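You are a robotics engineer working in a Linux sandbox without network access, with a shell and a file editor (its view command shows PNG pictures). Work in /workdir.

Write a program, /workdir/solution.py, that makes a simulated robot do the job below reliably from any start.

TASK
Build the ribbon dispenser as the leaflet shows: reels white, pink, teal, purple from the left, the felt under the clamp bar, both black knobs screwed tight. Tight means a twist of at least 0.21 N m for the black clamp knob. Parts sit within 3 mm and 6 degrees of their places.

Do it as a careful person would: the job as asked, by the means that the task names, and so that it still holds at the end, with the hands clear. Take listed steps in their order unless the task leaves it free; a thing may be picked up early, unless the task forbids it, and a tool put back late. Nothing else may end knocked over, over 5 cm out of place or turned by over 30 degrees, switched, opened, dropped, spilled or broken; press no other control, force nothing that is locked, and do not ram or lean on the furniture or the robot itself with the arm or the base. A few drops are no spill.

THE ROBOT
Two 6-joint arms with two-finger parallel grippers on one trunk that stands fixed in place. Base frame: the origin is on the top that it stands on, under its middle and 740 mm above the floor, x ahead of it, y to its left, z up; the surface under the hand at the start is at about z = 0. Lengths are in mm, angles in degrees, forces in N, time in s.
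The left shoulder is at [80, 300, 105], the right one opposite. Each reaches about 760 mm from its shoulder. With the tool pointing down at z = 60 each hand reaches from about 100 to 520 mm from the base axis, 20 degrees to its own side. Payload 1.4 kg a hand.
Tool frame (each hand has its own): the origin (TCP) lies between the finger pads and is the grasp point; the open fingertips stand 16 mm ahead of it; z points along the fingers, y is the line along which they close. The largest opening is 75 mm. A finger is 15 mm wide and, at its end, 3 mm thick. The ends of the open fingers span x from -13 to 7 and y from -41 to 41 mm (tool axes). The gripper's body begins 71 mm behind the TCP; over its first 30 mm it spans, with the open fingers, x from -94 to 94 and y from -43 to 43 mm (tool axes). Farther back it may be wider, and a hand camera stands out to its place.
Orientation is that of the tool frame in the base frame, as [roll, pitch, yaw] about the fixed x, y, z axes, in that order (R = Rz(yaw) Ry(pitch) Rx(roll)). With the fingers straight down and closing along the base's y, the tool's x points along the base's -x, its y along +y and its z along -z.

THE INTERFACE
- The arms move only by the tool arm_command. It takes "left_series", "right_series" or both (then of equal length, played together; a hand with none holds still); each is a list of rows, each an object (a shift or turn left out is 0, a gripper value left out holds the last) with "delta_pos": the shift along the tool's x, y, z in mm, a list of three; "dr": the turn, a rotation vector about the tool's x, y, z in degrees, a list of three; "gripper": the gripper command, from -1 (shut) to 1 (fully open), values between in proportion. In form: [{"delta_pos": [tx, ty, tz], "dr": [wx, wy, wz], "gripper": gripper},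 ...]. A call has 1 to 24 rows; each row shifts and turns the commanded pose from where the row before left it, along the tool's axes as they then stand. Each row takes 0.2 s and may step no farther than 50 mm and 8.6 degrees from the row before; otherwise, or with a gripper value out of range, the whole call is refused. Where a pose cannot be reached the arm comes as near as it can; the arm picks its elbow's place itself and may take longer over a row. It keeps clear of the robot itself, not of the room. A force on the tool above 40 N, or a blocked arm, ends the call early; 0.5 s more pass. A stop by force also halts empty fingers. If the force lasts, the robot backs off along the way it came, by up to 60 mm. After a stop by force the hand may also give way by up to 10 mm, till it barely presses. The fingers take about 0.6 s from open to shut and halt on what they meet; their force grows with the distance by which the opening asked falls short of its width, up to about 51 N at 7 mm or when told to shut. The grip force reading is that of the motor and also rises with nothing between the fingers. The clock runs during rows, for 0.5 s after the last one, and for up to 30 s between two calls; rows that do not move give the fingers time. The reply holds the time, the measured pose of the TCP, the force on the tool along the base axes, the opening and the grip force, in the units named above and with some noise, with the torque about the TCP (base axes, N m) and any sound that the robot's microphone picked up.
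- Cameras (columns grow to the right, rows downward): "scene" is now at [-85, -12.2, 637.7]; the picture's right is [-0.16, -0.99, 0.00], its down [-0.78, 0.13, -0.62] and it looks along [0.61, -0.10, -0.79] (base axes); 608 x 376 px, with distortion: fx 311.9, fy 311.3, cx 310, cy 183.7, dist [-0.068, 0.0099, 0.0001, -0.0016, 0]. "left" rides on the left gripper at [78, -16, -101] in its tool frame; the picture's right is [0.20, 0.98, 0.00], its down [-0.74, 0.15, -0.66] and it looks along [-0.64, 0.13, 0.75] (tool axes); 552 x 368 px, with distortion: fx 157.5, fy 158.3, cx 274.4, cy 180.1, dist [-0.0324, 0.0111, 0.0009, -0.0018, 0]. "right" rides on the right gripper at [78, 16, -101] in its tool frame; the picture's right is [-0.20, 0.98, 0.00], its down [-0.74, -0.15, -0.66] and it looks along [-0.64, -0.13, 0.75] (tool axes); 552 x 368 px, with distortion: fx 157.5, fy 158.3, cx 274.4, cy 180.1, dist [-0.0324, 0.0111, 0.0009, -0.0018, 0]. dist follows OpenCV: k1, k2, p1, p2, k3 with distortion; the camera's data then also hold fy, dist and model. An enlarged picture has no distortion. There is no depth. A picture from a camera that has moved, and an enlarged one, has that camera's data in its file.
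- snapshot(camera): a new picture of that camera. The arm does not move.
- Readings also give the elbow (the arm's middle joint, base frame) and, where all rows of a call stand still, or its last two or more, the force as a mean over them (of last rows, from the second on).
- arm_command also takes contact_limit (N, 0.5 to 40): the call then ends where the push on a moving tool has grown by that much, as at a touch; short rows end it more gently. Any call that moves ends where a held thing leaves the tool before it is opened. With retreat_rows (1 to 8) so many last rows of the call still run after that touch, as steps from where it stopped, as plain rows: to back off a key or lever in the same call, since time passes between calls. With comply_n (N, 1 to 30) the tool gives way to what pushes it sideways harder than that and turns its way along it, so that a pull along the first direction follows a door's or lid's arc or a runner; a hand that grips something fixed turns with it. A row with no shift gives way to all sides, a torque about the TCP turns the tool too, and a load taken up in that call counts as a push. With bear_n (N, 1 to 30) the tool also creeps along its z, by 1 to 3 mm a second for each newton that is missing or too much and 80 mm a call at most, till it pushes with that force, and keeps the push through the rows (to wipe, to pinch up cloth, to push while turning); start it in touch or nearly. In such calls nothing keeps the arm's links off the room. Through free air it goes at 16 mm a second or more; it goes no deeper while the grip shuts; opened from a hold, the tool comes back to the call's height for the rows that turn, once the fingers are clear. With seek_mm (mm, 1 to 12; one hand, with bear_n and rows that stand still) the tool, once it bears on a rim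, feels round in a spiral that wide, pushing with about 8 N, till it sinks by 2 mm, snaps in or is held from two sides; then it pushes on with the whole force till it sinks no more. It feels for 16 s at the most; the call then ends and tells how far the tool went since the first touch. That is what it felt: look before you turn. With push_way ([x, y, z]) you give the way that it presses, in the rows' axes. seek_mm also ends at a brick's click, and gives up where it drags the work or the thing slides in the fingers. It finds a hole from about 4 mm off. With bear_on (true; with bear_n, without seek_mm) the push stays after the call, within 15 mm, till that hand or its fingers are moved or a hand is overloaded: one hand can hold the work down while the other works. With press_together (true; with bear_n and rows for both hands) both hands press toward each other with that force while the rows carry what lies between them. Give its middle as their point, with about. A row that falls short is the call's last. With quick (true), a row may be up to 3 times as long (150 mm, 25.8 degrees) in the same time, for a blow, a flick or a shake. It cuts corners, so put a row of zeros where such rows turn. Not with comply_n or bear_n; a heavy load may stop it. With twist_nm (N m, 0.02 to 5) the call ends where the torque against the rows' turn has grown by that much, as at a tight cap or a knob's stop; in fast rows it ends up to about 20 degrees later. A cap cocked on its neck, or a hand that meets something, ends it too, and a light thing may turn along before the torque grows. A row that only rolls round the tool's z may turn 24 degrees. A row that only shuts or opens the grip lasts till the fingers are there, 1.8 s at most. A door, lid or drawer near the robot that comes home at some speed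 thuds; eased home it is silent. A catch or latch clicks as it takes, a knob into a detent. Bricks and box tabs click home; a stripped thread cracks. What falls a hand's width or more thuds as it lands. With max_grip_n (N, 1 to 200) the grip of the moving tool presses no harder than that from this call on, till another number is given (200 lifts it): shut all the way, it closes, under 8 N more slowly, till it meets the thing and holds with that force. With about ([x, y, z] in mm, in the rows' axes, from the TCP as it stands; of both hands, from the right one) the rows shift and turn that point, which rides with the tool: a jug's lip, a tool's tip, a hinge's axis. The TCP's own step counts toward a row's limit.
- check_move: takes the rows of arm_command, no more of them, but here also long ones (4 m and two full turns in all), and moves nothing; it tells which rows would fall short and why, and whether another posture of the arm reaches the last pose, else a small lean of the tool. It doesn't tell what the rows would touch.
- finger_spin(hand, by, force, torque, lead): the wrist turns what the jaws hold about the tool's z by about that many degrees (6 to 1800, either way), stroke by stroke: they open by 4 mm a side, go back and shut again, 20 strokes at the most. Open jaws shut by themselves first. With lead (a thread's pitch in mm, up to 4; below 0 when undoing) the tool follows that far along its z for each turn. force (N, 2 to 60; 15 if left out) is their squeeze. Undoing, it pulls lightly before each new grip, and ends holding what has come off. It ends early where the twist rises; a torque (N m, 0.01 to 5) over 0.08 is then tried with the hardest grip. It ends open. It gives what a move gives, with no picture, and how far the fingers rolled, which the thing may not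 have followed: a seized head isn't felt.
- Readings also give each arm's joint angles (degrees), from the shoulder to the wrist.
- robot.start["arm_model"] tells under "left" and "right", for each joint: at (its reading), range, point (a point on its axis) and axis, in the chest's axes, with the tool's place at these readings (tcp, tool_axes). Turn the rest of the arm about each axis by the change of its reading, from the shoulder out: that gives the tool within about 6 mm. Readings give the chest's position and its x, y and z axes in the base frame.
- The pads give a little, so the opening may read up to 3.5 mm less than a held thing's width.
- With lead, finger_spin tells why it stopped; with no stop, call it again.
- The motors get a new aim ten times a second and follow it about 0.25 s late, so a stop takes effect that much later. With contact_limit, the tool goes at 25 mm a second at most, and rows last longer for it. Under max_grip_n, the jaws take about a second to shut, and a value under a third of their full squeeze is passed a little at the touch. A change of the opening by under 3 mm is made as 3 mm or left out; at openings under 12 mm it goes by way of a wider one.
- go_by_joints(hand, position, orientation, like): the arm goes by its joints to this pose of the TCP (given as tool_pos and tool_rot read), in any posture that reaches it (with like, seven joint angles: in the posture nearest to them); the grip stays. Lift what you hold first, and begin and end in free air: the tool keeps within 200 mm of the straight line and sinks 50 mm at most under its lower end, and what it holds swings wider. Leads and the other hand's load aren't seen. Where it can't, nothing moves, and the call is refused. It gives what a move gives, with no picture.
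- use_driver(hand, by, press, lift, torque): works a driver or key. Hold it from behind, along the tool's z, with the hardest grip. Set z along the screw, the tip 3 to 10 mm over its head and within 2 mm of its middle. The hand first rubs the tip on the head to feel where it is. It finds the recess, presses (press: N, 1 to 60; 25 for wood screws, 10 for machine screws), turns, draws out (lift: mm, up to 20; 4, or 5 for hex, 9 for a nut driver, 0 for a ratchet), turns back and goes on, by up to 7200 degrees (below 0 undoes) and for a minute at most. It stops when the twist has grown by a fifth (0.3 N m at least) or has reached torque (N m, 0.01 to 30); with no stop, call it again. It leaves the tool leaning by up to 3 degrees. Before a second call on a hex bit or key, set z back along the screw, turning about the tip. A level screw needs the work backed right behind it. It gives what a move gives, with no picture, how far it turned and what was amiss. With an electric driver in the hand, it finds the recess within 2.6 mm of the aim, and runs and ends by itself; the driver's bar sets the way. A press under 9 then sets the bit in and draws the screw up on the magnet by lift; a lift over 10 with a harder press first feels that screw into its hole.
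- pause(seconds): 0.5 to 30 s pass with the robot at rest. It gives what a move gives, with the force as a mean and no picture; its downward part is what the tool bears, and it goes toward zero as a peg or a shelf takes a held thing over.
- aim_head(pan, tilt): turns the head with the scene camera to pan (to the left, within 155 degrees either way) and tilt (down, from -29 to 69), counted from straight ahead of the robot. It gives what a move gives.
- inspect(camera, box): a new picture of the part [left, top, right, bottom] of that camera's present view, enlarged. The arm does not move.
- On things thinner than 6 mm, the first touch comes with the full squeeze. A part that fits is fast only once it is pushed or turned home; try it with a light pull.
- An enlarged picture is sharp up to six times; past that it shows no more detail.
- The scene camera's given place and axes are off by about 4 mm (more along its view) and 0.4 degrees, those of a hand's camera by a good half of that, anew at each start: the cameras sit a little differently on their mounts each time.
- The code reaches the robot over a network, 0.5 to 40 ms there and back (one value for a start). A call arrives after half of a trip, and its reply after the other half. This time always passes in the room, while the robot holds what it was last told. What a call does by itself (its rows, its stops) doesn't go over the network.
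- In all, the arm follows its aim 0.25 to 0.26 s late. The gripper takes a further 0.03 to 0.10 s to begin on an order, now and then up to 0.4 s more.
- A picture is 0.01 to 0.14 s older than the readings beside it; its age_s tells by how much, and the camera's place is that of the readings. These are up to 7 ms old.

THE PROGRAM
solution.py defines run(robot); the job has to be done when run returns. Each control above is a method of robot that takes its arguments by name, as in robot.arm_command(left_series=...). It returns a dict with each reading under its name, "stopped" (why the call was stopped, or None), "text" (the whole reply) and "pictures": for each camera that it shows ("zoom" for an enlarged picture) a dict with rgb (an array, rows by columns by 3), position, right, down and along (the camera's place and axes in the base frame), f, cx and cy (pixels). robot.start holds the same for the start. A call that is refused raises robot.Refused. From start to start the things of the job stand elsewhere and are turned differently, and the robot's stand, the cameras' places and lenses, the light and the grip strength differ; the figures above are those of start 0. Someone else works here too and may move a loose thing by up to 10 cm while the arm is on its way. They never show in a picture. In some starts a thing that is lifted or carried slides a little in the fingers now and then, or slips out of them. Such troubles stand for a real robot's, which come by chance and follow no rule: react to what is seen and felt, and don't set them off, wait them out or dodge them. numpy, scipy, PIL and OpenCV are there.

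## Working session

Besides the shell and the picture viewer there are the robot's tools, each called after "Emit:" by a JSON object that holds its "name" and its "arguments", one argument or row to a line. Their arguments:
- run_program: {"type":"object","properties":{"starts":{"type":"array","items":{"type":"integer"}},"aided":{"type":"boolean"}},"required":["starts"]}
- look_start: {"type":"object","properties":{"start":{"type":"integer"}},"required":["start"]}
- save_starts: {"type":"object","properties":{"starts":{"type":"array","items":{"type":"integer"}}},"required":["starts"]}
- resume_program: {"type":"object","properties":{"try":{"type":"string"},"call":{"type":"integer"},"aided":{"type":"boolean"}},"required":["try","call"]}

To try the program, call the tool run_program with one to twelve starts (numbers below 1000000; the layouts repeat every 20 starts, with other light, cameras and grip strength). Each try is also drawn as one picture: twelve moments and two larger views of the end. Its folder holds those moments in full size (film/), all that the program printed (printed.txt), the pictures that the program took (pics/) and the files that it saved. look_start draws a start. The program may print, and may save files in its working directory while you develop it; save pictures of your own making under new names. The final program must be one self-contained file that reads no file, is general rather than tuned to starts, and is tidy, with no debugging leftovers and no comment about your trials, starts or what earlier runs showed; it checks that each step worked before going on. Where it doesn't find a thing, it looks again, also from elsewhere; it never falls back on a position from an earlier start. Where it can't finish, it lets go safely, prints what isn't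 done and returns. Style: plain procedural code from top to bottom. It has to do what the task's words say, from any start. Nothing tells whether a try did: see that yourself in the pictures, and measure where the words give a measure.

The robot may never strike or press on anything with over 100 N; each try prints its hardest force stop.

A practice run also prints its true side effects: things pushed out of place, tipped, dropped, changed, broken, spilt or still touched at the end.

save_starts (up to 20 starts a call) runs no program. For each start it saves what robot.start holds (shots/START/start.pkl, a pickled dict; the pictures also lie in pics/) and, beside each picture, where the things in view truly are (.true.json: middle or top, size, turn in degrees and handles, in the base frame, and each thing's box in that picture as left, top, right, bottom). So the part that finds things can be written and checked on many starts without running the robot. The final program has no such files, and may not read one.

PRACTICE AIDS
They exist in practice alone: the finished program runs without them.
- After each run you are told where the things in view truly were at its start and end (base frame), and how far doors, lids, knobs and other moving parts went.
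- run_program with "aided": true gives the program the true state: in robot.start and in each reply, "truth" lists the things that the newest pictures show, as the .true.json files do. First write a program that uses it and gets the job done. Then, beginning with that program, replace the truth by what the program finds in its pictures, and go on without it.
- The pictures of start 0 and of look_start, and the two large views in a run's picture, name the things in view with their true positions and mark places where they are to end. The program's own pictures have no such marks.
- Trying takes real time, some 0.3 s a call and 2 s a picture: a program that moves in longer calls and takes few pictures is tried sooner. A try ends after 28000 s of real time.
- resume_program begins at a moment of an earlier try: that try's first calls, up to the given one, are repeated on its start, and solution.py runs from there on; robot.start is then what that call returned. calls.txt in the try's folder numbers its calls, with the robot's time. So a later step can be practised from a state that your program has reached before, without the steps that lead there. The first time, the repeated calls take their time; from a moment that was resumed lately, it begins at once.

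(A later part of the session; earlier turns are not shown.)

View /tmp/a.png

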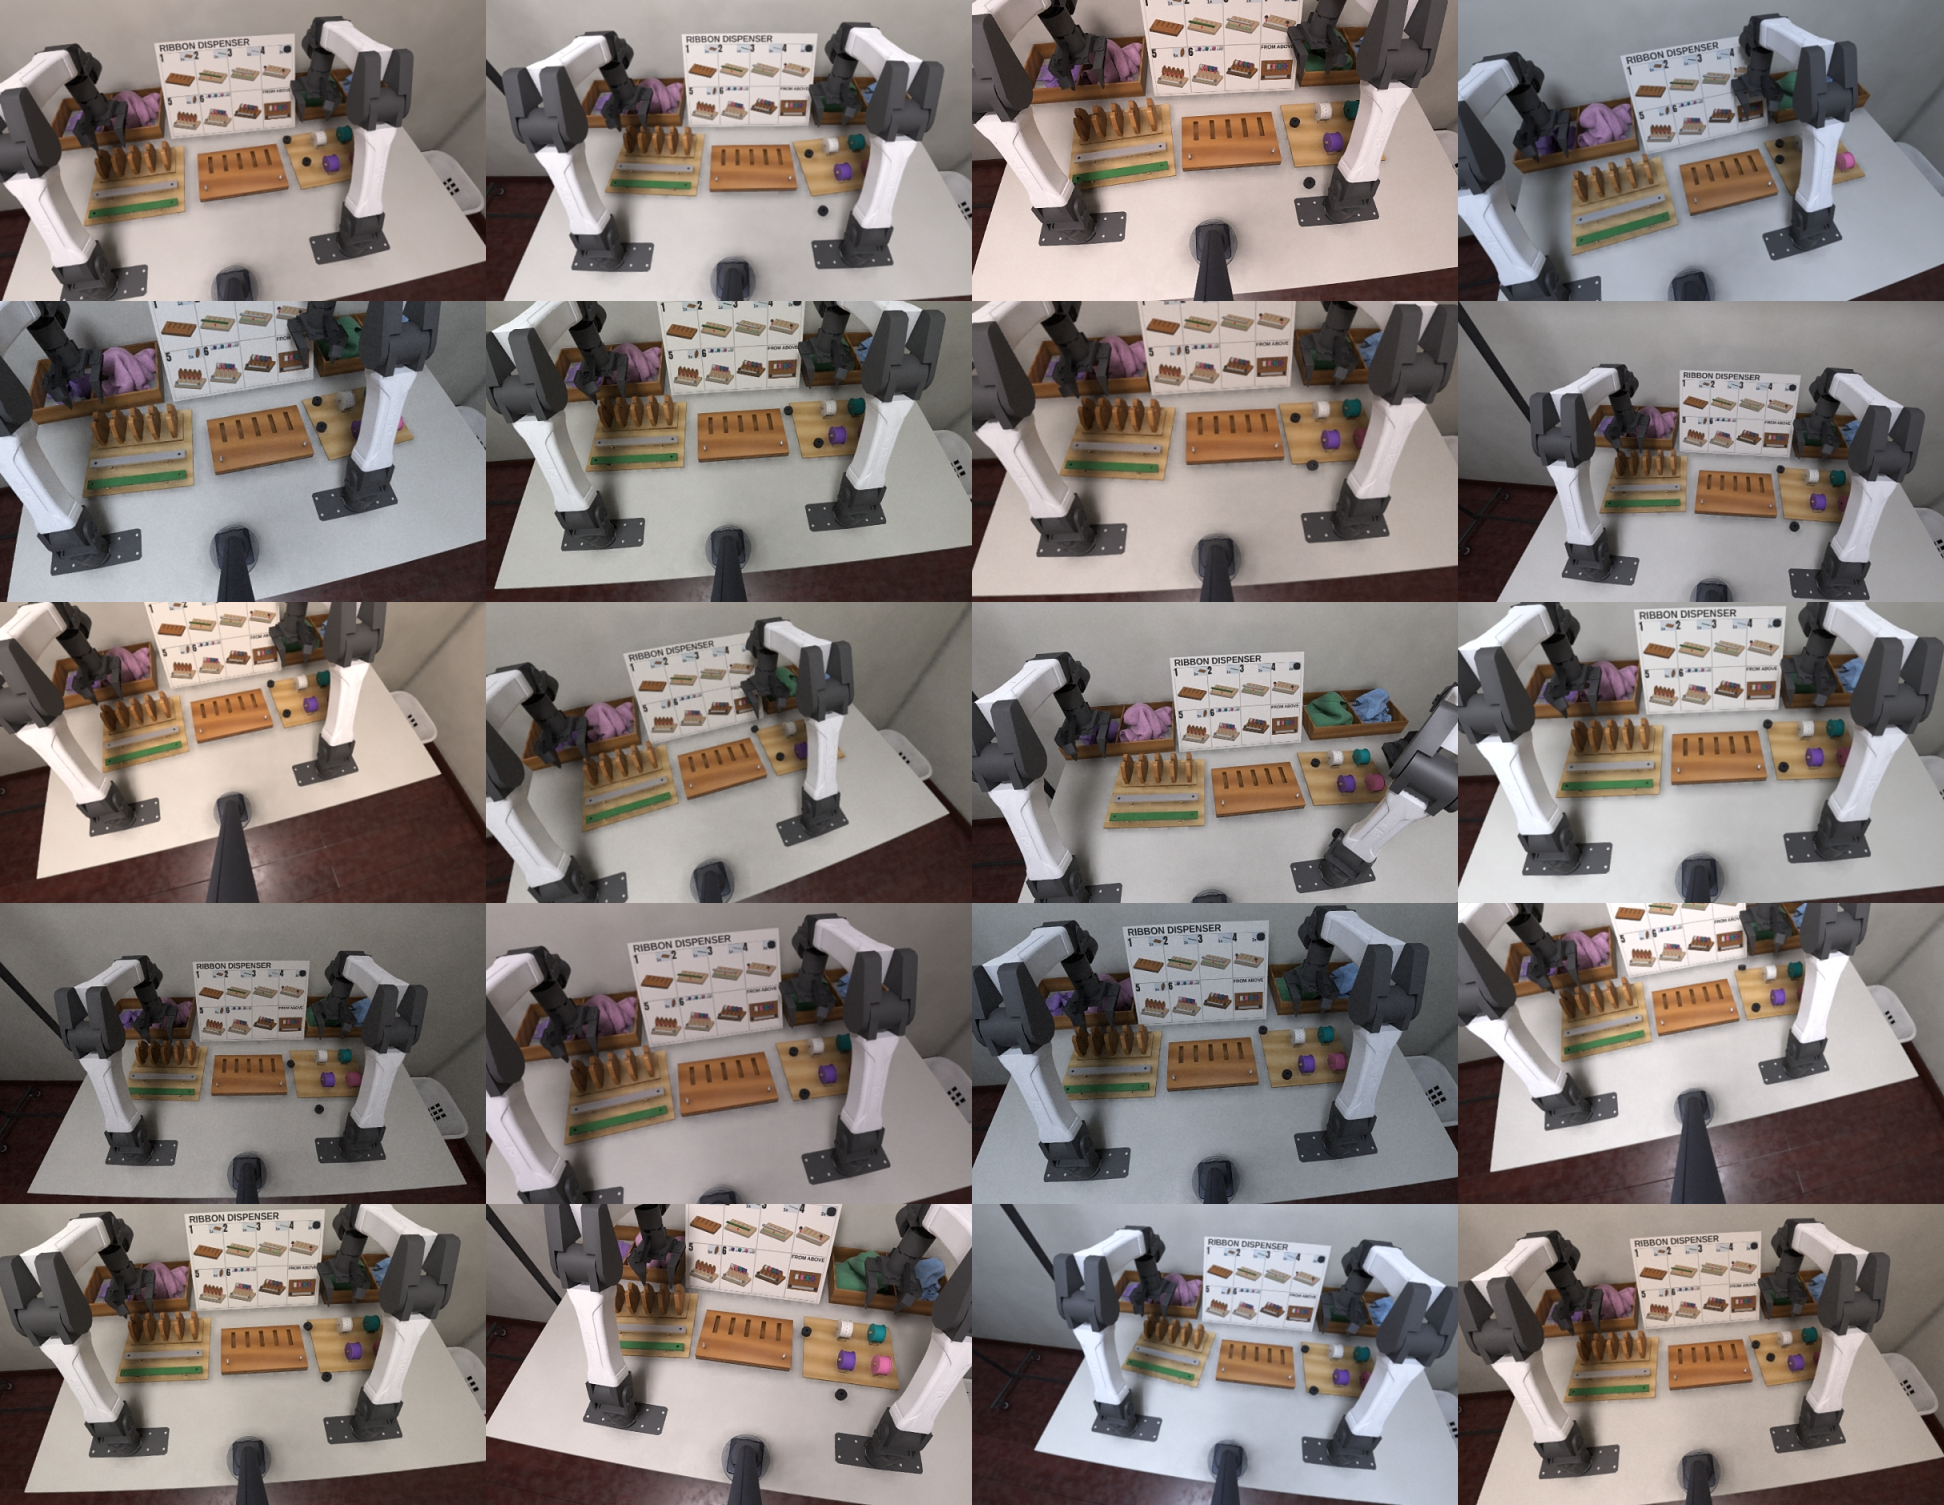

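```bash
cd /workdir && ls && wc -l src/*.py && cat src/0_head.py src/1_dbg.py src/a_geom.py src/b_parts.py
```

```text
__pycache__
an1.py
cal2.py
cal3.py
cal4.py
cal5.py
cal_base.pkl
cal_base.py
cal_mount.pkl
cal_rack.pkl
calib.py
dev.py
exp.py
fin.py
fin2.py
lib.py
mont.py
pics
runs
shots
show.sh
solution.py
src
start0
t1.py
t2.py
t3.py
    9 src/0_head.py
   19 src/1_dbg.py
  145 src/a_geom.py
   97 src/b_parts.py
  181 src/c_fit.py
  140 src/d_arm.py
  101 src/e_look.py
   38 src/f_handle.py
   99 src/f_route.py
  202 src/g_handle.py
   77 src/h_screw.py
 1108 total
"""Builds the ribbon dispenser."""
import cv2
import numpy as np
from scipy.spatial import ConvexHull
from scipy.spatial.transform import Rotation

SPACING = 1.5


import os, pickle, time  # DBG
np.set_printoptions(precision=2, suppress=True, linewidth=250)  # DBG
def log(job, *a):  # DBG
    with open('log.txt', 'a') as f: print(f"{job['reply']['t']:6.1f}", *a, file=f)  # DBG
def shot(job, view, bodies, others):  # DBG
    n = job['nshot'] = job.get('nshot', 0) + 1  # DBG
    im = (255 * (view['rgb'][:, :, ::-1] / 255.) ** 0.75).astype(np.uint8)  # DBG
    for b in bodies:  # DBG
        px, nr, w, _ = visible_edges(job['frames'], view, b, others)  # DBG
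        if not len(px): continue  # DBG
        m, c = match_edges(view, px, nr, 2)  # DBG
        for p, mm, cc in zip(px, m, c): cv2.circle(im, tuple(int(v) for v in np.round(p * 16)), 10, (0, 255, 0) if abs(mm) < 1.3 and cc > 0.15 else (0, 0, 255), -1, cv2.LINE_AA, 4)  # DBG
    os.makedirs('o', exist_ok=True); cv2.imwrite(f'o/{n:03d}.jpg', im)  # DBG
    pickle.dump(dict(view={k: v for k, v in view.items() if k not in ('smooth', 'distances', 'rgb')}, png=cv2.imencode('.png', view['rgb'])[1], frames=job['frames'], holder=job['holder'], arms=job['arms']), open(f'o/{n:03d}.pkl', 'wb'))  # DBG
    log(job, '   shot', n)  # DBG
def checkpoint(job, name):  # DBG
    pickle.dump({k: v for k, v in job.items() if k not in ('robot', 'reply')}, open(f'cp_{name}.pkl', 'wb')); log(job, 'CHECKPOINT', name)  # DBG
def restore(robot, path):  # DBG
    job = pickle.load(open('/workdir/runs/' + path, 'rb')); job['robot'] = robot; job['nshot'] = 0; take_reading(job, robot.start); return job  # DBG
# ---------------------------------------------------------------- poses

def pose(position=(0, 0, 0), x=0.0, y=0.0, z=0.0):
    """A 4x4 pose: turned about the fixed x, y and z axes (degrees), then shifted."""
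    T = np.eye(4)
    T[:3, :3] = Rotation.from_euler("xyz", [x, y, z], degrees=True).as_matrix()
    T[:3, 3] = position
    return T


def inv(T):
    return np.linalg.inv(T)


def carry(T, points):
    return np.asarray(points, float) @ T[:3, :3].T + T[:3, 3]


def moved(T, shift):
    """T shifted along the axes that it is given in."""
    return pose(shift) @ T


def nudged(T, step):
    """T shifted and turned in its own axes by [mm, mm, mm, degrees, degrees, degrees]."""
    D = np.eye(4)
    D[:3, :3] = cv2.Rodrigues(np.radians(np.asarray(step[3:], float)))[0]
    D[:3, 3] = step[:3]
    return T @ D


def step_between(A, B):
    """The step that nudges A to B."""
    D = inv(A) @ B
    return np.r_[D[:3, 3], Rotation.from_matrix(D[:3, :3]).as_rotvec(degrees=True)]


def heading(T):
    return np.degrees(np.arctan2(T[1, 0], T[0, 0]))


def lean(T):
    return np.degrees(np.arccos(np.clip(T[2, 2], -1, 1)))


def unit(v):
    v = np.asarray(v, float)
    return v / (np.linalg.norm(v, axis=-1, keepdims=True) + 1e-12)


# ---------------------------------------------------------------- shapes
# A shape lists edge samples, round sides (whose outline depends on the viewer) and convex solids (which hide
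# what lies behind them). An edge sample is a row: point, tangent, the normals of its two faces, weight.

def edge(a, b, face1, face2, weight=1.0, margin=0.7):
    a, b = np.asarray(a, float), np.asarray(b, float)
    length = np.linalg.norm(b - a)
    count = max(2, int(length / SPACING))
    along = np.linspace(margin, length - margin, count)[:, None]
    rest = np.r_[unit(b - a), unit(face1), unit(face2), weight]
    return np.c_[a + along * unit(b - a), np.tile(rest, (count, 1))]


def ring(centre, radius, face, hole=False, weight=1.0):
    """A circular edge of a flat face with the normal `face`."""
    face = unit(face)
    u = unit(np.cross(face, np.roll(face, 1)))
    count = max(20, int(2 * np.pi * radius / SPACING))
    angle = np.arange(count)[:, None] * 2 * np.pi / count
    out = np.cos(angle) * u + np.sin(angle) * np.cross(face, u)
    faces = np.tile(face, (count, 1))
    return np.c_[centre + radius * out, np.cross(face, out), faces, faces if hole else out, np.full(count, weight)]


def solid(points):
    """The bounding planes and corners of the convex hull of points."""
    points = np.asarray(points, float)
    planes = ConvexHull(points).equations
    return planes[np.unique(planes.round(4), axis=0, return_index=True)[1]], points


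def prism(outline, low, high, axis):
    """The two copies of a flat outline at low and high along axis."""
    outline = np.asarray(outline, float)
    return [np.insert(outline, axis, level, axis=1) for level in (low, high)]


def prism_edges(outline, low, high, axis, weights=(1.0, 1.0), ribs=()):
    """The edges of a prism: both outlines and the ribs at the listed corners. The outline runs anticlockwise."""
    outline = np.asarray(outline, float)
    run = np.roll(outline, -1, axis=0) - outline
    sides = np.insert(np.c_[run[:, 1], -run[:, 0]], axis, 0, axis=1)
    ends = prism(outline, low, high, axis)
    rows = [edge(ends[0][i], ends[1][i], sides[i - 1], sides[i]) for i in ribs]
    for corners, sign, weight in zip(ends, (-1, 1), weights):
        for i in range(len(outline) if weight else 0):
            rows.append(edge(corners[i - 1], corners[i], sign * np.eye(3)[axis], sides[i - 1], weight))
    return rows


def rectangle(half_x, half_y, x=0.0, y=0.0):
    return np.array([(-half_x, -half_y), (half_x, -half_y), (half_x, half_y), (-half_x, half_y)]) + (x, y)


def circle(radius, x=0.0, y=0.0, count=20):
    angle = np.arange(count) * 2 * np.pi / count
    return np.c_[x + radius * np.cos(angle), y + radius * np.sin(angle)]


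def shape(edges=(), solids=(), rounds=()):
    return {"edges": np.vstack([np.zeros((0, 13)), *edges]), "rounds": list(rounds),
            "solids": [solid(np.vstack(points)) for points in solids]}


def outline_samples(form, eye):
    """The edge samples of a shape that face a viewer at eye (in the shape's axes)."""
    rows = [form["edges"]]
    for start, end, radius, weight in form["rounds"]:
        axis = unit(np.subtract(end, start))
        toward = eye - start - axis * np.dot(eye - start, axis)
        distance = np.linalg.norm(toward)
        if distance > 1.5 * radius:
            toward, cosine = toward / distance, radius / distance
            for sign in (-1, 1):
                out = cosine * toward + sign * np.sqrt(1 - cosine ** 2) * np.cross(axis, toward)
                rows.append(edge(start + radius * out, end + radius * out, toward, -toward, weight, 0.3))
    rows = np.vstack(rows)
    sight = unit(eye - rows[:, :3])
    facing = np.c_[np.sum(sight * rows[:, 6:9], axis=1), np.sum(sight * rows[:, 9:12], axis=1)]
    rows = rows.copy()
    crease = (facing.min(axis=1) > 0) & (np.sum(rows[:, 6:9] * rows[:, 9:12], axis=1) < 0.99)
    rows[crease, 12] *= 0.4
    return rows[facing.max(axis=1) > 0.03]


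def hidden_by(planes, eye, points, grown):
    """Which sight lines from eye to points pass through a convex solid, grown by so many mm."""
    start = planes[:, :3] @ eye + planes[:, 3] - grown
    slope = (points - eye) @ planes[:, :3].T
    crossing = -start / np.where(np.abs(slope) < 1e-9, 1e-9, slope)
    enter = np.where(slope < 0, crossing, 0).max(axis=1)
    leave = np.where(slope >= 0, crossing, 1).min(axis=1)
    return np.maximum(enter, 0) < np.minimum(leave, 1)


# ---------------------------------------------------------------- the parts (mm)
# Every part's x points away from the robot and its y to the left, as the part sits in the finished dispenser.

UP = np.array([0.0, 0.0, 1.0])
BASE_TOP, SLOT_X, SLOT_PITCH = 24.0, 29.8, 43.4
STUD_X, STUD_Y, STUD_TOP = -54.2, 104.0, 50.0
THICKNESS = {"felt": 5.0, "bar": 8.0}
CLAMP_TOP = BASE_TOP + THICKNESS["felt"] + THICKNESS["bar"]
TAB, UPRIGHT_TOP, AXLE_HEIGHT = 12.0, 78.0, 59.0
KNOB_HEIGHT, REEL_RADIUS = 13.0, 26.0
RACK_PITCH, BOARD_TOP = 46.0, 8.0
BOARDS = ("base", "rack", "tray")
REEL_ORDER = ("white", "pink", "teal", "purple")


def base_shape():
    outline = rectangle(77.15, 124.65)
    edges, rounds = prism_edges(outline, 0, BASE_TOP, 2, (0, 0.4)), []
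    for k in range(-2, 3):
        rim = prism(rectangle(30.3, 6.3, SLOT_X, k * SLOT_PITCH), 0, BASE_TOP, 2)[1]
        edges += [edge(rim[i - 1], rim[i], UP, UP) for i in range(4)]
    for side in (-1, 1):
        tip = np.array([STUD_X, side * STUD_Y, STUD_TOP])
        edges.append(ring(tip, 2.0, UP, hole=True, weight=0.5))
        rounds.append((tip - 12 * UP, tip - 2 * UP, 3.0, 2.0))
    return shape(edges, [prism(outline, 0, BASE_TOP, 2)], rounds)


def strip_shape(thickness):
    outline = rectangle(11, 118)
    edges = prism_edges(outline, 0, thickness, 2, (0.7, 1), range(4))
    edges += [ring((0, side * STUD_Y, thickness), 3.7, UP, hole=True, weight=2) for side in (-1, 1)]
    return shape(edges, [prism(outline, 0, thickness, 2)])


def upright_shape():
    half = [(29.75, 0), (29.75, 12.45), (39.7, 12.45), (39.7, 44.7), (21.85, UPRIGHT_TOP), (9, UPRIGHT_TOP), (4.1, 70), (4.1, 55.5)]
    mirrored = [(-x, z) for x, z in half[::-1]]
    pieces = [half[:2] + mirrored[-2:], half[2:4] + [(33.9, 55.5), (-33.9, 55.5)] + mirrored[-4:-2], half[3:], mirrored[:5]]
    return shape(prism_edges(half + mirrored, -5.84, 5.84, 1, ribs=range(16)), [prism(p, -5.84, 5.84, 1) for p in pieces])


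def reel_shape():
    axis = np.array([0.0, 1.0, 0.0])
    edges, rounds = [], [(-10 * axis, 10 * axis, 23.4, 1.0)]
    solids = [prism(circle(23.4), -13.5, 13.5, 1)]
    for out in (axis, -axis):
        edges += [ring(15.1 * out, REEL_RADIUS, out), ring(13.5 * out, REEL_RADIUS, -out, weight=0.7)]
        rounds.append((15.5 * out, 20 * out, 3.4, 1.0))
        solids.append(prism(circle(REEL_RADIUS, count=32), 13.5 * out[1], 15.1 * out[1], 1))
    return shape(edges, solids, rounds)


def knob_shape():
    top = KNOB_HEIGHT * UP
    edges = [ring(top, 13.6, UP), ring(0 * UP, 13.6, -UP, weight=0.6), ring(top, 3.27, UP, hole=True, weight=2)]
    return shape(edges, [prism(circle(13.6), 0, KNOB_HEIGHT, 2)], [(0 * UP, top, 13.6, 1.0)])


def rack_shape():
    board, block = rectangle(115, 134.7), rectangle(50, 115, 55)
    return shape(prism_edges(board, 0, BOARD_TOP, 2, (0, 0.5)), [prism(board, 0, BOARD_TOP, 2), prism(block, 0, 16, 2)])


def tray_shape():
    board = rectangle(100, 125)
    return shape(prism_edges(board, 0, BOARD_TOP, 2, (0, 0.5)), [prism(board, 0, BOARD_TOP, 2)])


def finger_shape(side):
    """A finger, with y counted from its pad."""
    flip, near = np.array([1, side, 1.0]), (1, 0, 0)
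    edges = [edge(flip * (6.0, 3.1, 13), flip * (6.4, 7.2, -11), near, near),
             edge(flip * (6.4, 8.5, -15.5), flip * (6.2, 23.3, -50.5), near, near)]
    levels = [(16.5, -7, 0, 3), (-13, -37, 1, 7.5), (-53, -85, 2.5, 25), (-72, -92, 3, 25)]
    slices = [flip * [(x, y, z) for x in (far, 6.0) for y in (inner, outer)] for z, far, inner, outer in levels]
    return shape(edges, [slices[:2], slices[1:]])


def camera_shape(side):
    """The hand's camera on its stalk."""
    stalk = [prism(rectangle(7, 7, 90, -18 * side), -130, -120, 2)[0], prism(rectangle(7, 7, -12), -165, -145, 2)[0]]
    return shape(solids=[prism(rectangle(17, 15, 87, -18 * side), -128, -98, 2), stalk])


SHAPES = {"base": base_shape(), "felt": strip_shape(THICKNESS["felt"]), "bar": strip_shape(THICKNESS["bar"]),
          "upright": upright_shape(), "reel": reel_shape(), "knob": knob_shape(), "rack": rack_shape(),
          "tray": tray_shape()}
STUDS_AND_BACKDROP = shape(solids=[*(prism(circle(3, STUD_X, y, 4), 0, STUD_TOP, 2) for y in (-STUD_Y, STUD_Y)),
                                   prism([(155, 0), (500, 0), (500, 270), (350, 270)], -220, 220, 1),
                                   prism(rectangle(150, 600, 330), 0, 75, 2)])
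SIDE = {"left": 1, "right": -1}
FINGERS = {side: finger_shape(side) for side in (-1, 1)}
PALM = shape(solids=[prism(rectangle(51, 45, -44), -101, -66, 2), prism(circle(36, -44, count=12), -250, -100, 2)])
CAMERAS = {hand: camera_shape(side) for hand, side in SIDE.items()}
```

```bash
cd /workdir && cat src/c_fit.py src/d_arm.py src/e_look.py
```

```text
# ---------------------------------------------------------------- pictures and fitting shapes to them
# Poses are chains of named frames and fixed transforms. A view is a picture with its camera's chain. A body is a
# shape with its chain. Fitting changes the named frames until the bodies' edges lie on the pictures' edges.

def chained(frames, chain):
    T = np.eye(4)
    for link in chain:
        T = T @ (frames[link] if isinstance(link, str) else link)
    return T


def camera_pose(picture):
    T = np.eye(4)
    axes = np.c_[picture["right"], picture["down"], picture["along"]]
    T[:3, :3] = Rotation.from_matrix(axes).as_matrix()
    T[:3, 3] = picture["position"]
    return T


def make_view(picture, chain):
    rgb = np.ascontiguousarray(picture["rgb"][:, :, :3])
    return {"chain": chain, "rgb": rgb, "smooth": cv2.GaussianBlur(rgb.astype(np.float32), (0, 0), 0.8),
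            "focal": np.array([picture["f"], picture.get("fy", picture["f"])], float),
            "centre": np.array([picture["cx"], picture["cy"]], float) - 0.5,
            "dist": np.array(picture.get("dist", np.zeros(5)), float), "size": np.array(rgb.shape[1::-1])}


def project(view, points):
    """Pixels of points given in the camera's axes."""
    xy = np.clip(points[:, :2] / np.maximum(points[:, 2:], 1.0), -3, 3)
    k1, k2, p1, p2, k3 = view["dist"]
    x, y = xy.T
    r2 = x * x + y * y
    gain = 1 + r2 * (k1 + r2 * (k2 + r2 * k3))
    bent = np.c_[x * gain + 2 * p1 * x * y + p2 * (r2 + 2 * x * x), y * gain + 2 * p2 * x * y + p1 * (r2 + 2 * y * y)]
    return bent * view["focal"] + view["centre"]


def sample(image, pixels):
    pixels = np.asarray(pixels, np.float32)
    return cv2.remap(image, pixels[..., 0], pixels[..., 1], cv2.INTER_LINEAR, borderMode=cv2.BORDER_REPLICATE)


def edge_distances(view):
    """For each of 12 edge directions, how far every pixel is from an edge of about that direction."""
    if "distances" not in view:
        level = cv2.GaussianBlur(np.log(view["smooth"] + 20), (0, 0), 0.8)
        gx, gy = cv2.Scharr(level, cv2.CV_32F, 1, 0) / 32, cv2.Scharr(level, cv2.CV_32F, 0, 1) / 32
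        best = np.argmax(gx ** 2 + gy ** 2, axis=2)[:, :, None]
        gx, gy = np.take_along_axis(gx, best, 2)[:, :, 0], np.take_along_axis(gy, best, 2)[:, :, 0]
        low = max(0.018, 3 * np.median(np.hypot(gx, gy))) * 1e4
        found = cv2.Canny((gx * 1e4).astype(np.int16), (gy * 1e4).astype(np.int16), low, 1.6 * low, L2gradient=True)
        direction = np.degrees(np.arctan2(gy, gx))
        maps = []
        for k in range(12):
            fitting = (found > 0) & (np.abs((direction - 15 * k + 90) % 180 - 90) < 17)
            distance = cv2.distanceTransform((~fitting).astype(np.uint8), cv2.DIST_L2, 3)
            maps.append(np.pad(np.minimum(distance, 99), 1, constant_values=99))
        view["distances"] = np.array(maps)
    return view["distances"]


def visible_edges(frames, view, body, scenery, free=()):
    """A body's visible edge samples in a view: pixels, normals, weights and the pixels' slopes by the free frames."""
    camera, T = chained(frames, view["chain"]), chained(frames, body["chain"])
    rows = outline_samples(body["shape"], carry(inv(T), camera[:3, 3]))
    world = carry(T, rows[:, :3])
    local = carry(inv(camera), world)
    pixels = project(view, local)
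    keep = (local[:, 2] > 20) & np.all((pixels > 2) & (pixels < view["size"] - 3), axis=1)
    for other in [body] + [b for b in scenery if b["name"] != body["name"] and b["spares"] != view["chain"][0]]:
        if not keep.any():
            break
        back = inv(chained(frames, other["chain"]))
        for planes, _ in other["shape"]["solids"]:
            grown = -0.15 if other is body else other["halo"]
            keep[keep] = ~hidden_by(planes, carry(back, camera[:3, 3]), carry(back, world[keep]), grown)
    rows, world, local, pixels = rows[keep], world[keep], local[keep], pixels[keep]
    run = project(view, local + 0.1 * rows[:, 3:6] @ (camera[:3, :3].T @ T[:3, :3]).T) - pixels
    weights = rows[:, 12] * np.minimum(1, np.linalg.norm(run, axis=1) * 10 * SPACING / 5)
    by_point = np.stack([project(view, local + 0.01 * camera[k, :3]) - pixels for k in range(3)], axis=2) * 100
    slopes = np.zeros((len(rows), 2, 6 * len(free)))
    for chain, sign in ((body["chain"], 1), (view["chain"], -1)):
        for i, link in enumerate(chain):
            if isinstance(link, str) and link in free:
                F, k = chained(frames, chain[:i + 1]), 6 * list(free).index(link)
                swing = np.radians(np.cross(F[:3, :3].T, (world - F[:3, 3])[:, None]))
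                slopes[:, :, k:k + 3] += sign * by_point @ F[:3, :3]
                slopes[:, :, k + 3:k + 6] += sign * by_point @ swing.transpose(0, 2, 1)
    return pixels, unit(run[:, ::-1] * (1, -1)), weights, slopes


def match_edges(view, pixels, normals, reach):
    """For each sample, how far along its normal the likeliest picture edge lies, and how clear that edge is."""
    steps = np.arange(-reach - 2, reach + 3)
    lines = pixels[:, None] + steps[:, None] * normals[:, None]
    along = 1.3 * (normals[:, ::-1] * (1, -1))[:, None]
    colours = (sample(view["smooth"], lines - along) + sample(view["smooth"], lines)
               + sample(view["smooth"], lines + along)) / 3
    change = (colours[:, 2:] - colours[:, :-2]) / (colours.mean(axis=(1, 2), keepdims=True) + 20)
    strength = np.linalg.norm(change, axis=2)
    before, middle, after = strength[:, :-2], strength[:, 1:-1], strength[:, 2:]
    clear = np.where((middle >= before) & (middle > after), np.clip((middle - 0.03) / 0.15, 0, 1), 0)
    merit = clear * (1 + np.minimum(middle, 1)) * np.exp(-(steps[2:-2] / reach) ** 2)
    at = np.arange(len(pixels)), merit.argmax(axis=1)
    bend = np.minimum(before[at] - 2 * middle[at] + after[at], -1e-6)
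    return steps[2:-2][at[1]] + np.clip(0.5 * (before[at] - after[at]) / bend, -0.5, 0.5), clear[at]


def search(frames, views, bodies, scenery, spreads, tries=3000):
    """Coarse fit: an annealed random search over the frames named in spreads. Returns the share of edges met."""
    random = np.random.default_rng(0)
    sigma = np.concatenate(list(spreads.values()))
    tables = []
    for view in views:
        seen = [visible_edges(frames, view, body, scenery, spreads) for body in bodies]
        pixels, normals, weights, slopes = (np.concatenate(part) for part in zip(*seen))
        if weights.sum() > 5:
            pick = np.searchsorted(np.cumsum(weights), np.linspace(0.002, 0.998, 160) * weights.sum())
            turn = np.round(np.degrees(np.arctan2(normals[pick, 1], normals[pick, 0])) / 15).astype(int) % 12
            tables.append((edge_distances(view), pixels[pick], turn, slopes[pick] * sigma, weights.sum()))
    if not tables:
        return 0.0
    _, sway, ways = np.linalg.svd(np.vstack([t[3].reshape(-1, len(sigma)) for t in tables]), full_matrices=False)
    sway = sway / np.sqrt(160 * len(tables)) + 1e-6
    guesses = random.normal(size=(tries, len(sigma))) * 1.2
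    guesses[0] = 0
    blur = max(3.0, 0.25 * np.sqrt(np.sum(sway[:3] ** 2)))
    while True:
        score = 0.0
        for distances, pixels, turn, slopes, weight in tables:
            spots = (guesses @ (slopes @ ways.T).reshape(-1, len(sigma)).T).reshape(len(guesses), -1, 2) + pixels + 1.5
            column = np.clip(spots[..., 0], 0, distances.shape[2] - 1).astype(int)
            row = np.clip(spots[..., 1], 0, distances.shape[1] - 1).astype(int)
            score = score + weight * np.mean(1 / (1 + (distances[turn, row, column] / blur) ** 2), axis=1)
        score = score / sum(t[4] for t in tables)
        order = np.argsort(0.004 * np.sum(guesses ** 2, axis=1) - score)
        if blur < 1.3:
            break
        best = guesses[order[:tries // 40]]
        jitter = np.minimum(0.6, 0.9 * blur / sway) * random.uniform(0.2, 1, size=(14 * len(best), 1))
        guesses = np.vstack([best, np.repeat(best, 14, axis=0) + jitter * random.normal(size=jitter.shape)])
        blur *= 0.82
    for name, step in zip(spreads, (guesses[order[0]] @ ways * sigma).reshape(-1, 6)):
        frames[name] = nudged(frames[name], step)
    return score[order[0]]


def refine(frames, views, bodies, scenery, spreads, expected, reaches=(6, 4, 3, 2, 2)):
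    """Fine fit by robust least squares, drawn toward the expected frames. Returns each body's share of edges met."""
    prior = 1 / np.concatenate(list(spreads.values())) ** 2
    for reach in reaches:
        slopes, misses, weights, met = [np.zeros((0, len(prior)))], [[]], [[]], {b["name"]: [0, 0] for b in bodies}
        for view in views:
            for body in bodies:
                pixels, normals, weight, slope = visible_edges(frames, view, body, scenery, spreads)
                if len(pixels):
                    miss, clear = match_edges(view, pixels, normals, reach)
                    slopes.append(np.einsum("ni,nij->nj", normals, slope))
                    misses.append(miss)
                    weights.append(weight * clear)
                    met[body["name"]][0] += np.sum(weight * (clear > 0.15) * (np.abs(miss) < 1.3))
                    met[body["name"]][1] += np.sum(weight)
        slopes, misses, weights = np.vstack(slopes), np.concatenate(misses), np.concatenate(weights)
        drift = np.concatenate([step_between(expected[name], frames[name]) for name in spreads])
        step = np.zeros(len(prior))
        for width in (0.5 * reach, 0.35 * reach, 0.3 * reach):
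            trust = 0.25 * weights / (1 + ((misses - slopes @ step) / width) ** 2)
            normal = slopes.T @ (slopes * trust[:, None]) + np.diag(prior)
            step = np.linalg.solve(normal, slopes.T @ (trust * misses) - prior * drift)
        for name, part in zip(spreads, step.reshape(-1, 6)):
            frames[name] = nudged(frames[name], part)
    doubt = dict(zip(spreads, np.sqrt(np.diag(np.linalg.inv(normal))).reshape(-1, 6)))
    return {name: good / max(total, 15) for name, (good, total) in met.items()}, doubt


def make_body(name, form, chain, halo=1.0, spares=None):
    """A body hides what lies behind it or within its halo, except from the camera that it spares."""
    return {"name": name, "shape": form, "chain": chain, "halo": halo, "spares": spares}


# ---------------------------------------------------------------- the arms
# Readings come from the motors and differ from the true pose. Each arm keeps an estimate of that difference (six
# joint offsets and a shift), which is renewed whenever its camera has placed the hand. Goals are true poses.

JOINTS = [0, 1, 3, 4, 5, 6]
OFFSET_SPREAD = np.array([1, 1, 1, 1.5, 1.5, 1.5, 3, 3, 3]) ** 2


class Failed(Exception):
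    """A step of the job did not work."""


def make_arm(start, hand):
    model, chest = start["arm_model"][hand], np.array(start["chest position"])
    rest = pose(model["tcp"] + chest)
    rest[:3, :3] = Rotation.from_matrix(np.transpose(model["tool_axes"])).as_matrix()
    return {"at": np.array(model["at"])[JOINTS], "range": np.array(model["range"])[JOINTS], "rest": rest,
            "point": np.array(model["point"])[JOINTS] + chest, "axis": unit(np.array(model["axis"])[JOINTS]),
            "offsets": np.zeros(9), "aim": pose(start[hand + "_tool_pos"], *start[hand + "_tool_rot"]),
            "holds": None, "lag": np.full(6, 0.15), "way": 0.0}


def forward(arm, joints):
    """The tool's pose at these joint angles, its slopes by them (mm and degrees a degree), and the joints' places."""
    T, axes, points = np.eye(4), [], []
    for axis, point, angle in zip(arm["axis"], arm["point"], joints - arm["at"]):
        axes.append(T[:3, :3] @ axis)
        points.append(carry(T, point))
        turn = np.eye(4)
        turn[:3, :3] = cv2.Rodrigues(axis * np.radians(angle))[0]
        turn[:3, 3] = point - turn[:3, :3] @ point
        T = T @ turn
    T = T @ arm["rest"]
    return T, np.vstack([np.radians(np.cross(axes, T[:3, 3] - points)).T, np.transpose(axes)]), np.array(points)


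def gap(A, B):
    """The shift and turn from A to B along the base's axes."""
    return np.r_[B[:3, 3] - A[:3, 3], np.degrees(cv2.Rodrigues(B[:3, :3] @ A[:3, :3].T)[0].ravel())]


def bridged(A, shift_and_turn):
    """A shifted and turned along the base's axes."""
    return nudged(A, (np.reshape(shift_and_turn, (2, 3)) @ A[:3, :3]).ravel())


def solve_joints(arm, goal, joints=None):
    """Joint angles for a pose, and the least room (degrees) that they leave; far below 0 if it is out of reach."""
    joints = np.array(arm["at"] if joints is None else joints, float)
    weight = np.array([1, 1, 1, 4, 4, 4.0])
    for _ in range(40):
        T, slopes, _ = forward(arm, joints)
        miss, slopes = gap(T, goal) * weight, slopes * weight[:, None]
        if np.linalg.norm(miss) < 0.02:
            room = np.minimum(joints - arm["range"][:, 0], arm["range"][:, 1] - joints)
            return joints, np.min(room - (0, 0, 22, 0, 0, 0))
        step = np.linalg.solve(slopes.T @ slopes + 0.01 * np.eye(6), slopes.T @ miss)
        joints += step * min(1, 20 / np.abs(step).max())
        joints[2] = max(joints[2], 4)
    return joints, -100.0


def offset_slopes(arm, joints):
    return np.c_[forward(arm, joints)[1], np.eye(6, 3)]


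def take_reading(job, reply):
    job["reply"] = reply
    for hand, arm in job["arms"].items():
        arm["read"] = pose(reply[hand + "_tool_pos"], *reply[hand + "_tool_rot"])
        arm["joints"] = np.array(reply[hand + "_joint angles"])[JOINTS]
        arm["opening"] = reply[hand + "_gripper_width"]
        job["frames"][hand] = bridged(arm["read"], offset_slopes(arm, arm["joints"]) @ arm["offsets"])
    return reply


def learn_offsets(job, hand):
    """Renew the arm's offsets so that they explain where its camera has just placed the hand."""
    arm = job["arms"][hand]
    slopes = offset_slopes(arm, arm["joints"])
    miss = gap(arm["read"], job["frames"][hand]) - slopes @ arm["offsets"]
    spread = slopes * OFFSET_SPREAD
    arm["offsets"] += spread.T @ np.linalg.solve(spread @ slopes.T + 1e-6 * np.eye(6), miss)


def as_read(arm, goal):
    """The reading at which the tool truly is at goal."""
    joints = solve_joints(arm, goal, arm["joints"])[0] - arm["offsets"][:6]
    return bridged(goal, -offset_slopes(arm, joints) @ arm["offsets"])


def rows_between(A, B, stride, turn=7.0):
    whole = gap(A, B)
    count = int(max(1, np.ceil(np.linalg.norm(whole[:3]) / stride), np.ceil(np.linalg.norm(whole[3:]) / turn)))
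    stations = [bridged(A, whole * k / count) for k in range(count + 1)]
    steps = [step_between(a, b) for a, b in zip(stations, stations[1:])]
    return [{"delta_pos": s[:3].tolist(), "dr": s[3:].tolist()} for s in steps]


def grip_value(opening):
    return float(np.clip(opening / 37.5 - 1, -1, 1))


def send(job, hand, aims, stride=30.0, opening=None, **options):
    """Lead the commanded pose through aims (as read). Returns why the call was stopped, or None."""
    arm, rows = job["arms"][hand], []
    for aim in aims:
        rows += rows_between(arm["aim"], aim, stride)
        arm["aim"] = aim
    if opening is not None:
        rows[0]["gripper"] = grip_value(opening)
    for first in range(0, len(rows), 24):
        reply = take_reading(job, job["robot"].arm_command(**{hand + "_series": rows[first:first + 24]}, **options))
        short = "out of reach" in reply["text"]
        log(job, 'send', hand, len(rows), 'at', job["frames"][hand][:3, 3], 'lag', gap(arm["read"], arm["aim"]), 'F', reply[hand + "_contact_force"], 'w', arm["opening"], reply["stopped"] or '', [l for l in reply["text"].split("\n") if "reach" in l] or '')  # DBG
        if reply["stopped"] or short or "bear_n" in options or "comply_n" in options:
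            arm["aim"] = arm["read"]
        if reply["stopped"]:
            return reply["stopped"]
    return None


def move(job, hand, *goals, **options):
    """Move through true poses."""
    arm = job["arms"][hand]
    return send(job, hand, [as_read(arm, goal) for goal in goals], **options)


def set_grip(job, hand, opening, force=200):
    rows = [{"gripper": grip_value(opening)}]
    reply = take_reading(job, job["robot"].arm_command(**{hand + "_series": rows}, max_grip_n=force))
    log(job, 'grip', hand, opening, '->', reply[hand + "_gripper_width"], reply[hand + "_grasp_force"], 'F', reply[hand + "_contact_force"], reply["stopped"] or '')  # DBG
    return job["arms"][hand]["opening"]


def pointing(position, yaw=0.0, tilt=0.0):
    """A tool pose: fingers down, closing along y and the camera at -x; then tilted forward and turned by yaw."""
    return pose(position, y=-tilt, z=yaw) @ np.diag([-1.0, 1, -1, 1])


# ---------------------------------------------------------------- looking at the things

def kind_of(name):
    return "reel" if name in REEL_ORDER else name.split()[0]


def body_of(job, name):
    """A part as a body. Its frame is given in that of its holder (a hand or the base), if it has one."""
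    holder = job["holder"].get(name)
    halo = -0.3 if name in BOARDS else 0.3
    return make_body(name, SHAPES[kind_of(name)], [holder, name] if holder else [name], halo)


def place_of(job, name):
    return chained(job["frames"], body_of(job, name)["chain"])


def hand_over(job, name, holder):
    """From now on the part moves with holder (None: it lies by itself)."""
    T = place_of(job, name)
    job["frames"][name] = inv(job["frames"][holder]) @ T if holder else T
    job["holder"][name] = holder


def fingers_of(job, hand, opening=None):
    half = (opening or job["arms"][hand]["opening"]) / 2
    return [make_body(f"{hand} finger {side}", FINGERS[side], [hand, pose((0, side * half, 0))]) for side in (-1, 1)]


def scenery(job):
    """Everything that may hide an edge from a camera."""
    bodies = [body_of(job, name) for name in job["holder"]]
    for hand, arm in job["arms"].items():
        points, cube = forward(arm, arm["joints"])[2], np.vstack(prism(circle(38, count=8), -34, 34, 2))
        links = shape(solids=[(points[k] + cube, points[k + 1] + cube) for k in (0, 1, 2)])
        bodies += fingers_of(job, hand) + [make_body("palm", PALM, [hand], 2.0), make_body("arm", links, [], 1.0, hand),
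                                           make_body("camera", CAMERAS[hand], [hand], 1.0, hand)]
    return bodies


def corners_of(job, *names):
    return np.vstack([carry(place_of(job, n), points) for n in names for _, points in SHAPES[kind_of(n)]["solids"]])


def look(job, camera, points=None, margin=8.0):
    """A new view: the camera's whole picture, or an enlarged one around points (with a margin in mm)."""
    whole = job["whole"][camera]
    if points is None:
        return make_view(job["robot"].snapshot(camera=camera)["pictures"][camera], whole["chain"])
    local = carry(inv(chained(job["frames"], whole["chain"])), points)
    local[:, 2] = np.maximum(local[:, 2], 20)
    pixels, room = project(whole, local), margin * whole["focal"] / local[:, 2:]
    low, high = np.clip([(pixels - room).min(axis=0), (pixels + room).max(axis=0)], 0, whole["size"])
    half = np.maximum((high - low) / 2, whole["size"] / 11)
    middle = np.clip((low + high) / 2, half, whole["size"] - half)
    box = [int(v) for v in np.r_[middle - half, middle + half]]
    return make_view(job["robot"].inspect(camera=camera, box=box)["pictures"]["zoom"], whole["chain"])


def fit(job, views, names, spreads, coarse=()):
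    """Fit the frames in spreads to the named parts' edges. Each (frame, parts) in coarse is searched for first."""
    frames = job["frames"]
    spreads = {name: np.array(spread, float) for name, spread in spreads.items()}
    expected, others = dict(frames), scenery(job)
    for frame, parts in coarse:
        search(frames, views, [body_of(job, n) for n in parts], others, {frame: spreads[frame]})
    met, doubt = refine(frames, views, [body_of(job, n) for n in names], others, spreads, expected)
    log(job, 'fit', {k: round(float(v), 2) for k, v in met.items()}, *[f"{k}: {step_between(expected[k], frames[k])} +-{doubt[k]}" for k in spreads])  # DBG
    for view in views: shot(job, view, [body_of(job, n) for n in names], others)  # DBG
    for hand in job["arms"]:
        if hand in spreads:
            learn_offsets(job, hand)
    return met


def calibrate_mount(job, hand):
    """Place the hand's camera on the hand by looking at the open fingers. Returns whether they were seen well."""
    frames, mount = job["frames"], hand + " mount"
    view = look(job, hand, carry(frames[hand], [(6, y, z) for y in (-58, 58) for z in (16, -45)]), 3)
    spreads, expected = {mount: np.array([1.5, 1.5, 2.5, 0.2, 0.2, 0.2])}, dict(frames)
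    search(frames, [view], fingers_of(job, hand), [], spreads)
    met = refine(frames, [view], fingers_of(job, hand), [], spreads, expected)[0]
    log(job, 'mount', hand, met, step_between(expected[mount], frames[mount]))  # DBG
    shot(job, view, fingers_of(job, hand), [])  # DBG
    if min(met.values()) < 0.75:
        frames[mount] = expected[mount]
    return min(met.values()) >= 0.75


def begin(robot):
    start = robot.start
    job = {"robot": robot, "frames": {"scene": camera_pose(start["pictures"]["scene"])}, "holder": {}, "done": [],
           "arms": {hand: make_arm(start, hand) for hand in SIDE},
           "whole": {"scene": make_view(start["pictures"]["scene"], ["scene"])}}
    take_reading(job, start)
    for hand in SIDE:
        job["frames"][hand + " mount"] = inv(job["frames"][hand]) @ camera_pose(start["pictures"][hand])
        job["whole"][hand] = make_view(start["pictures"][hand], [hand, hand + " mount"])
    return job
```

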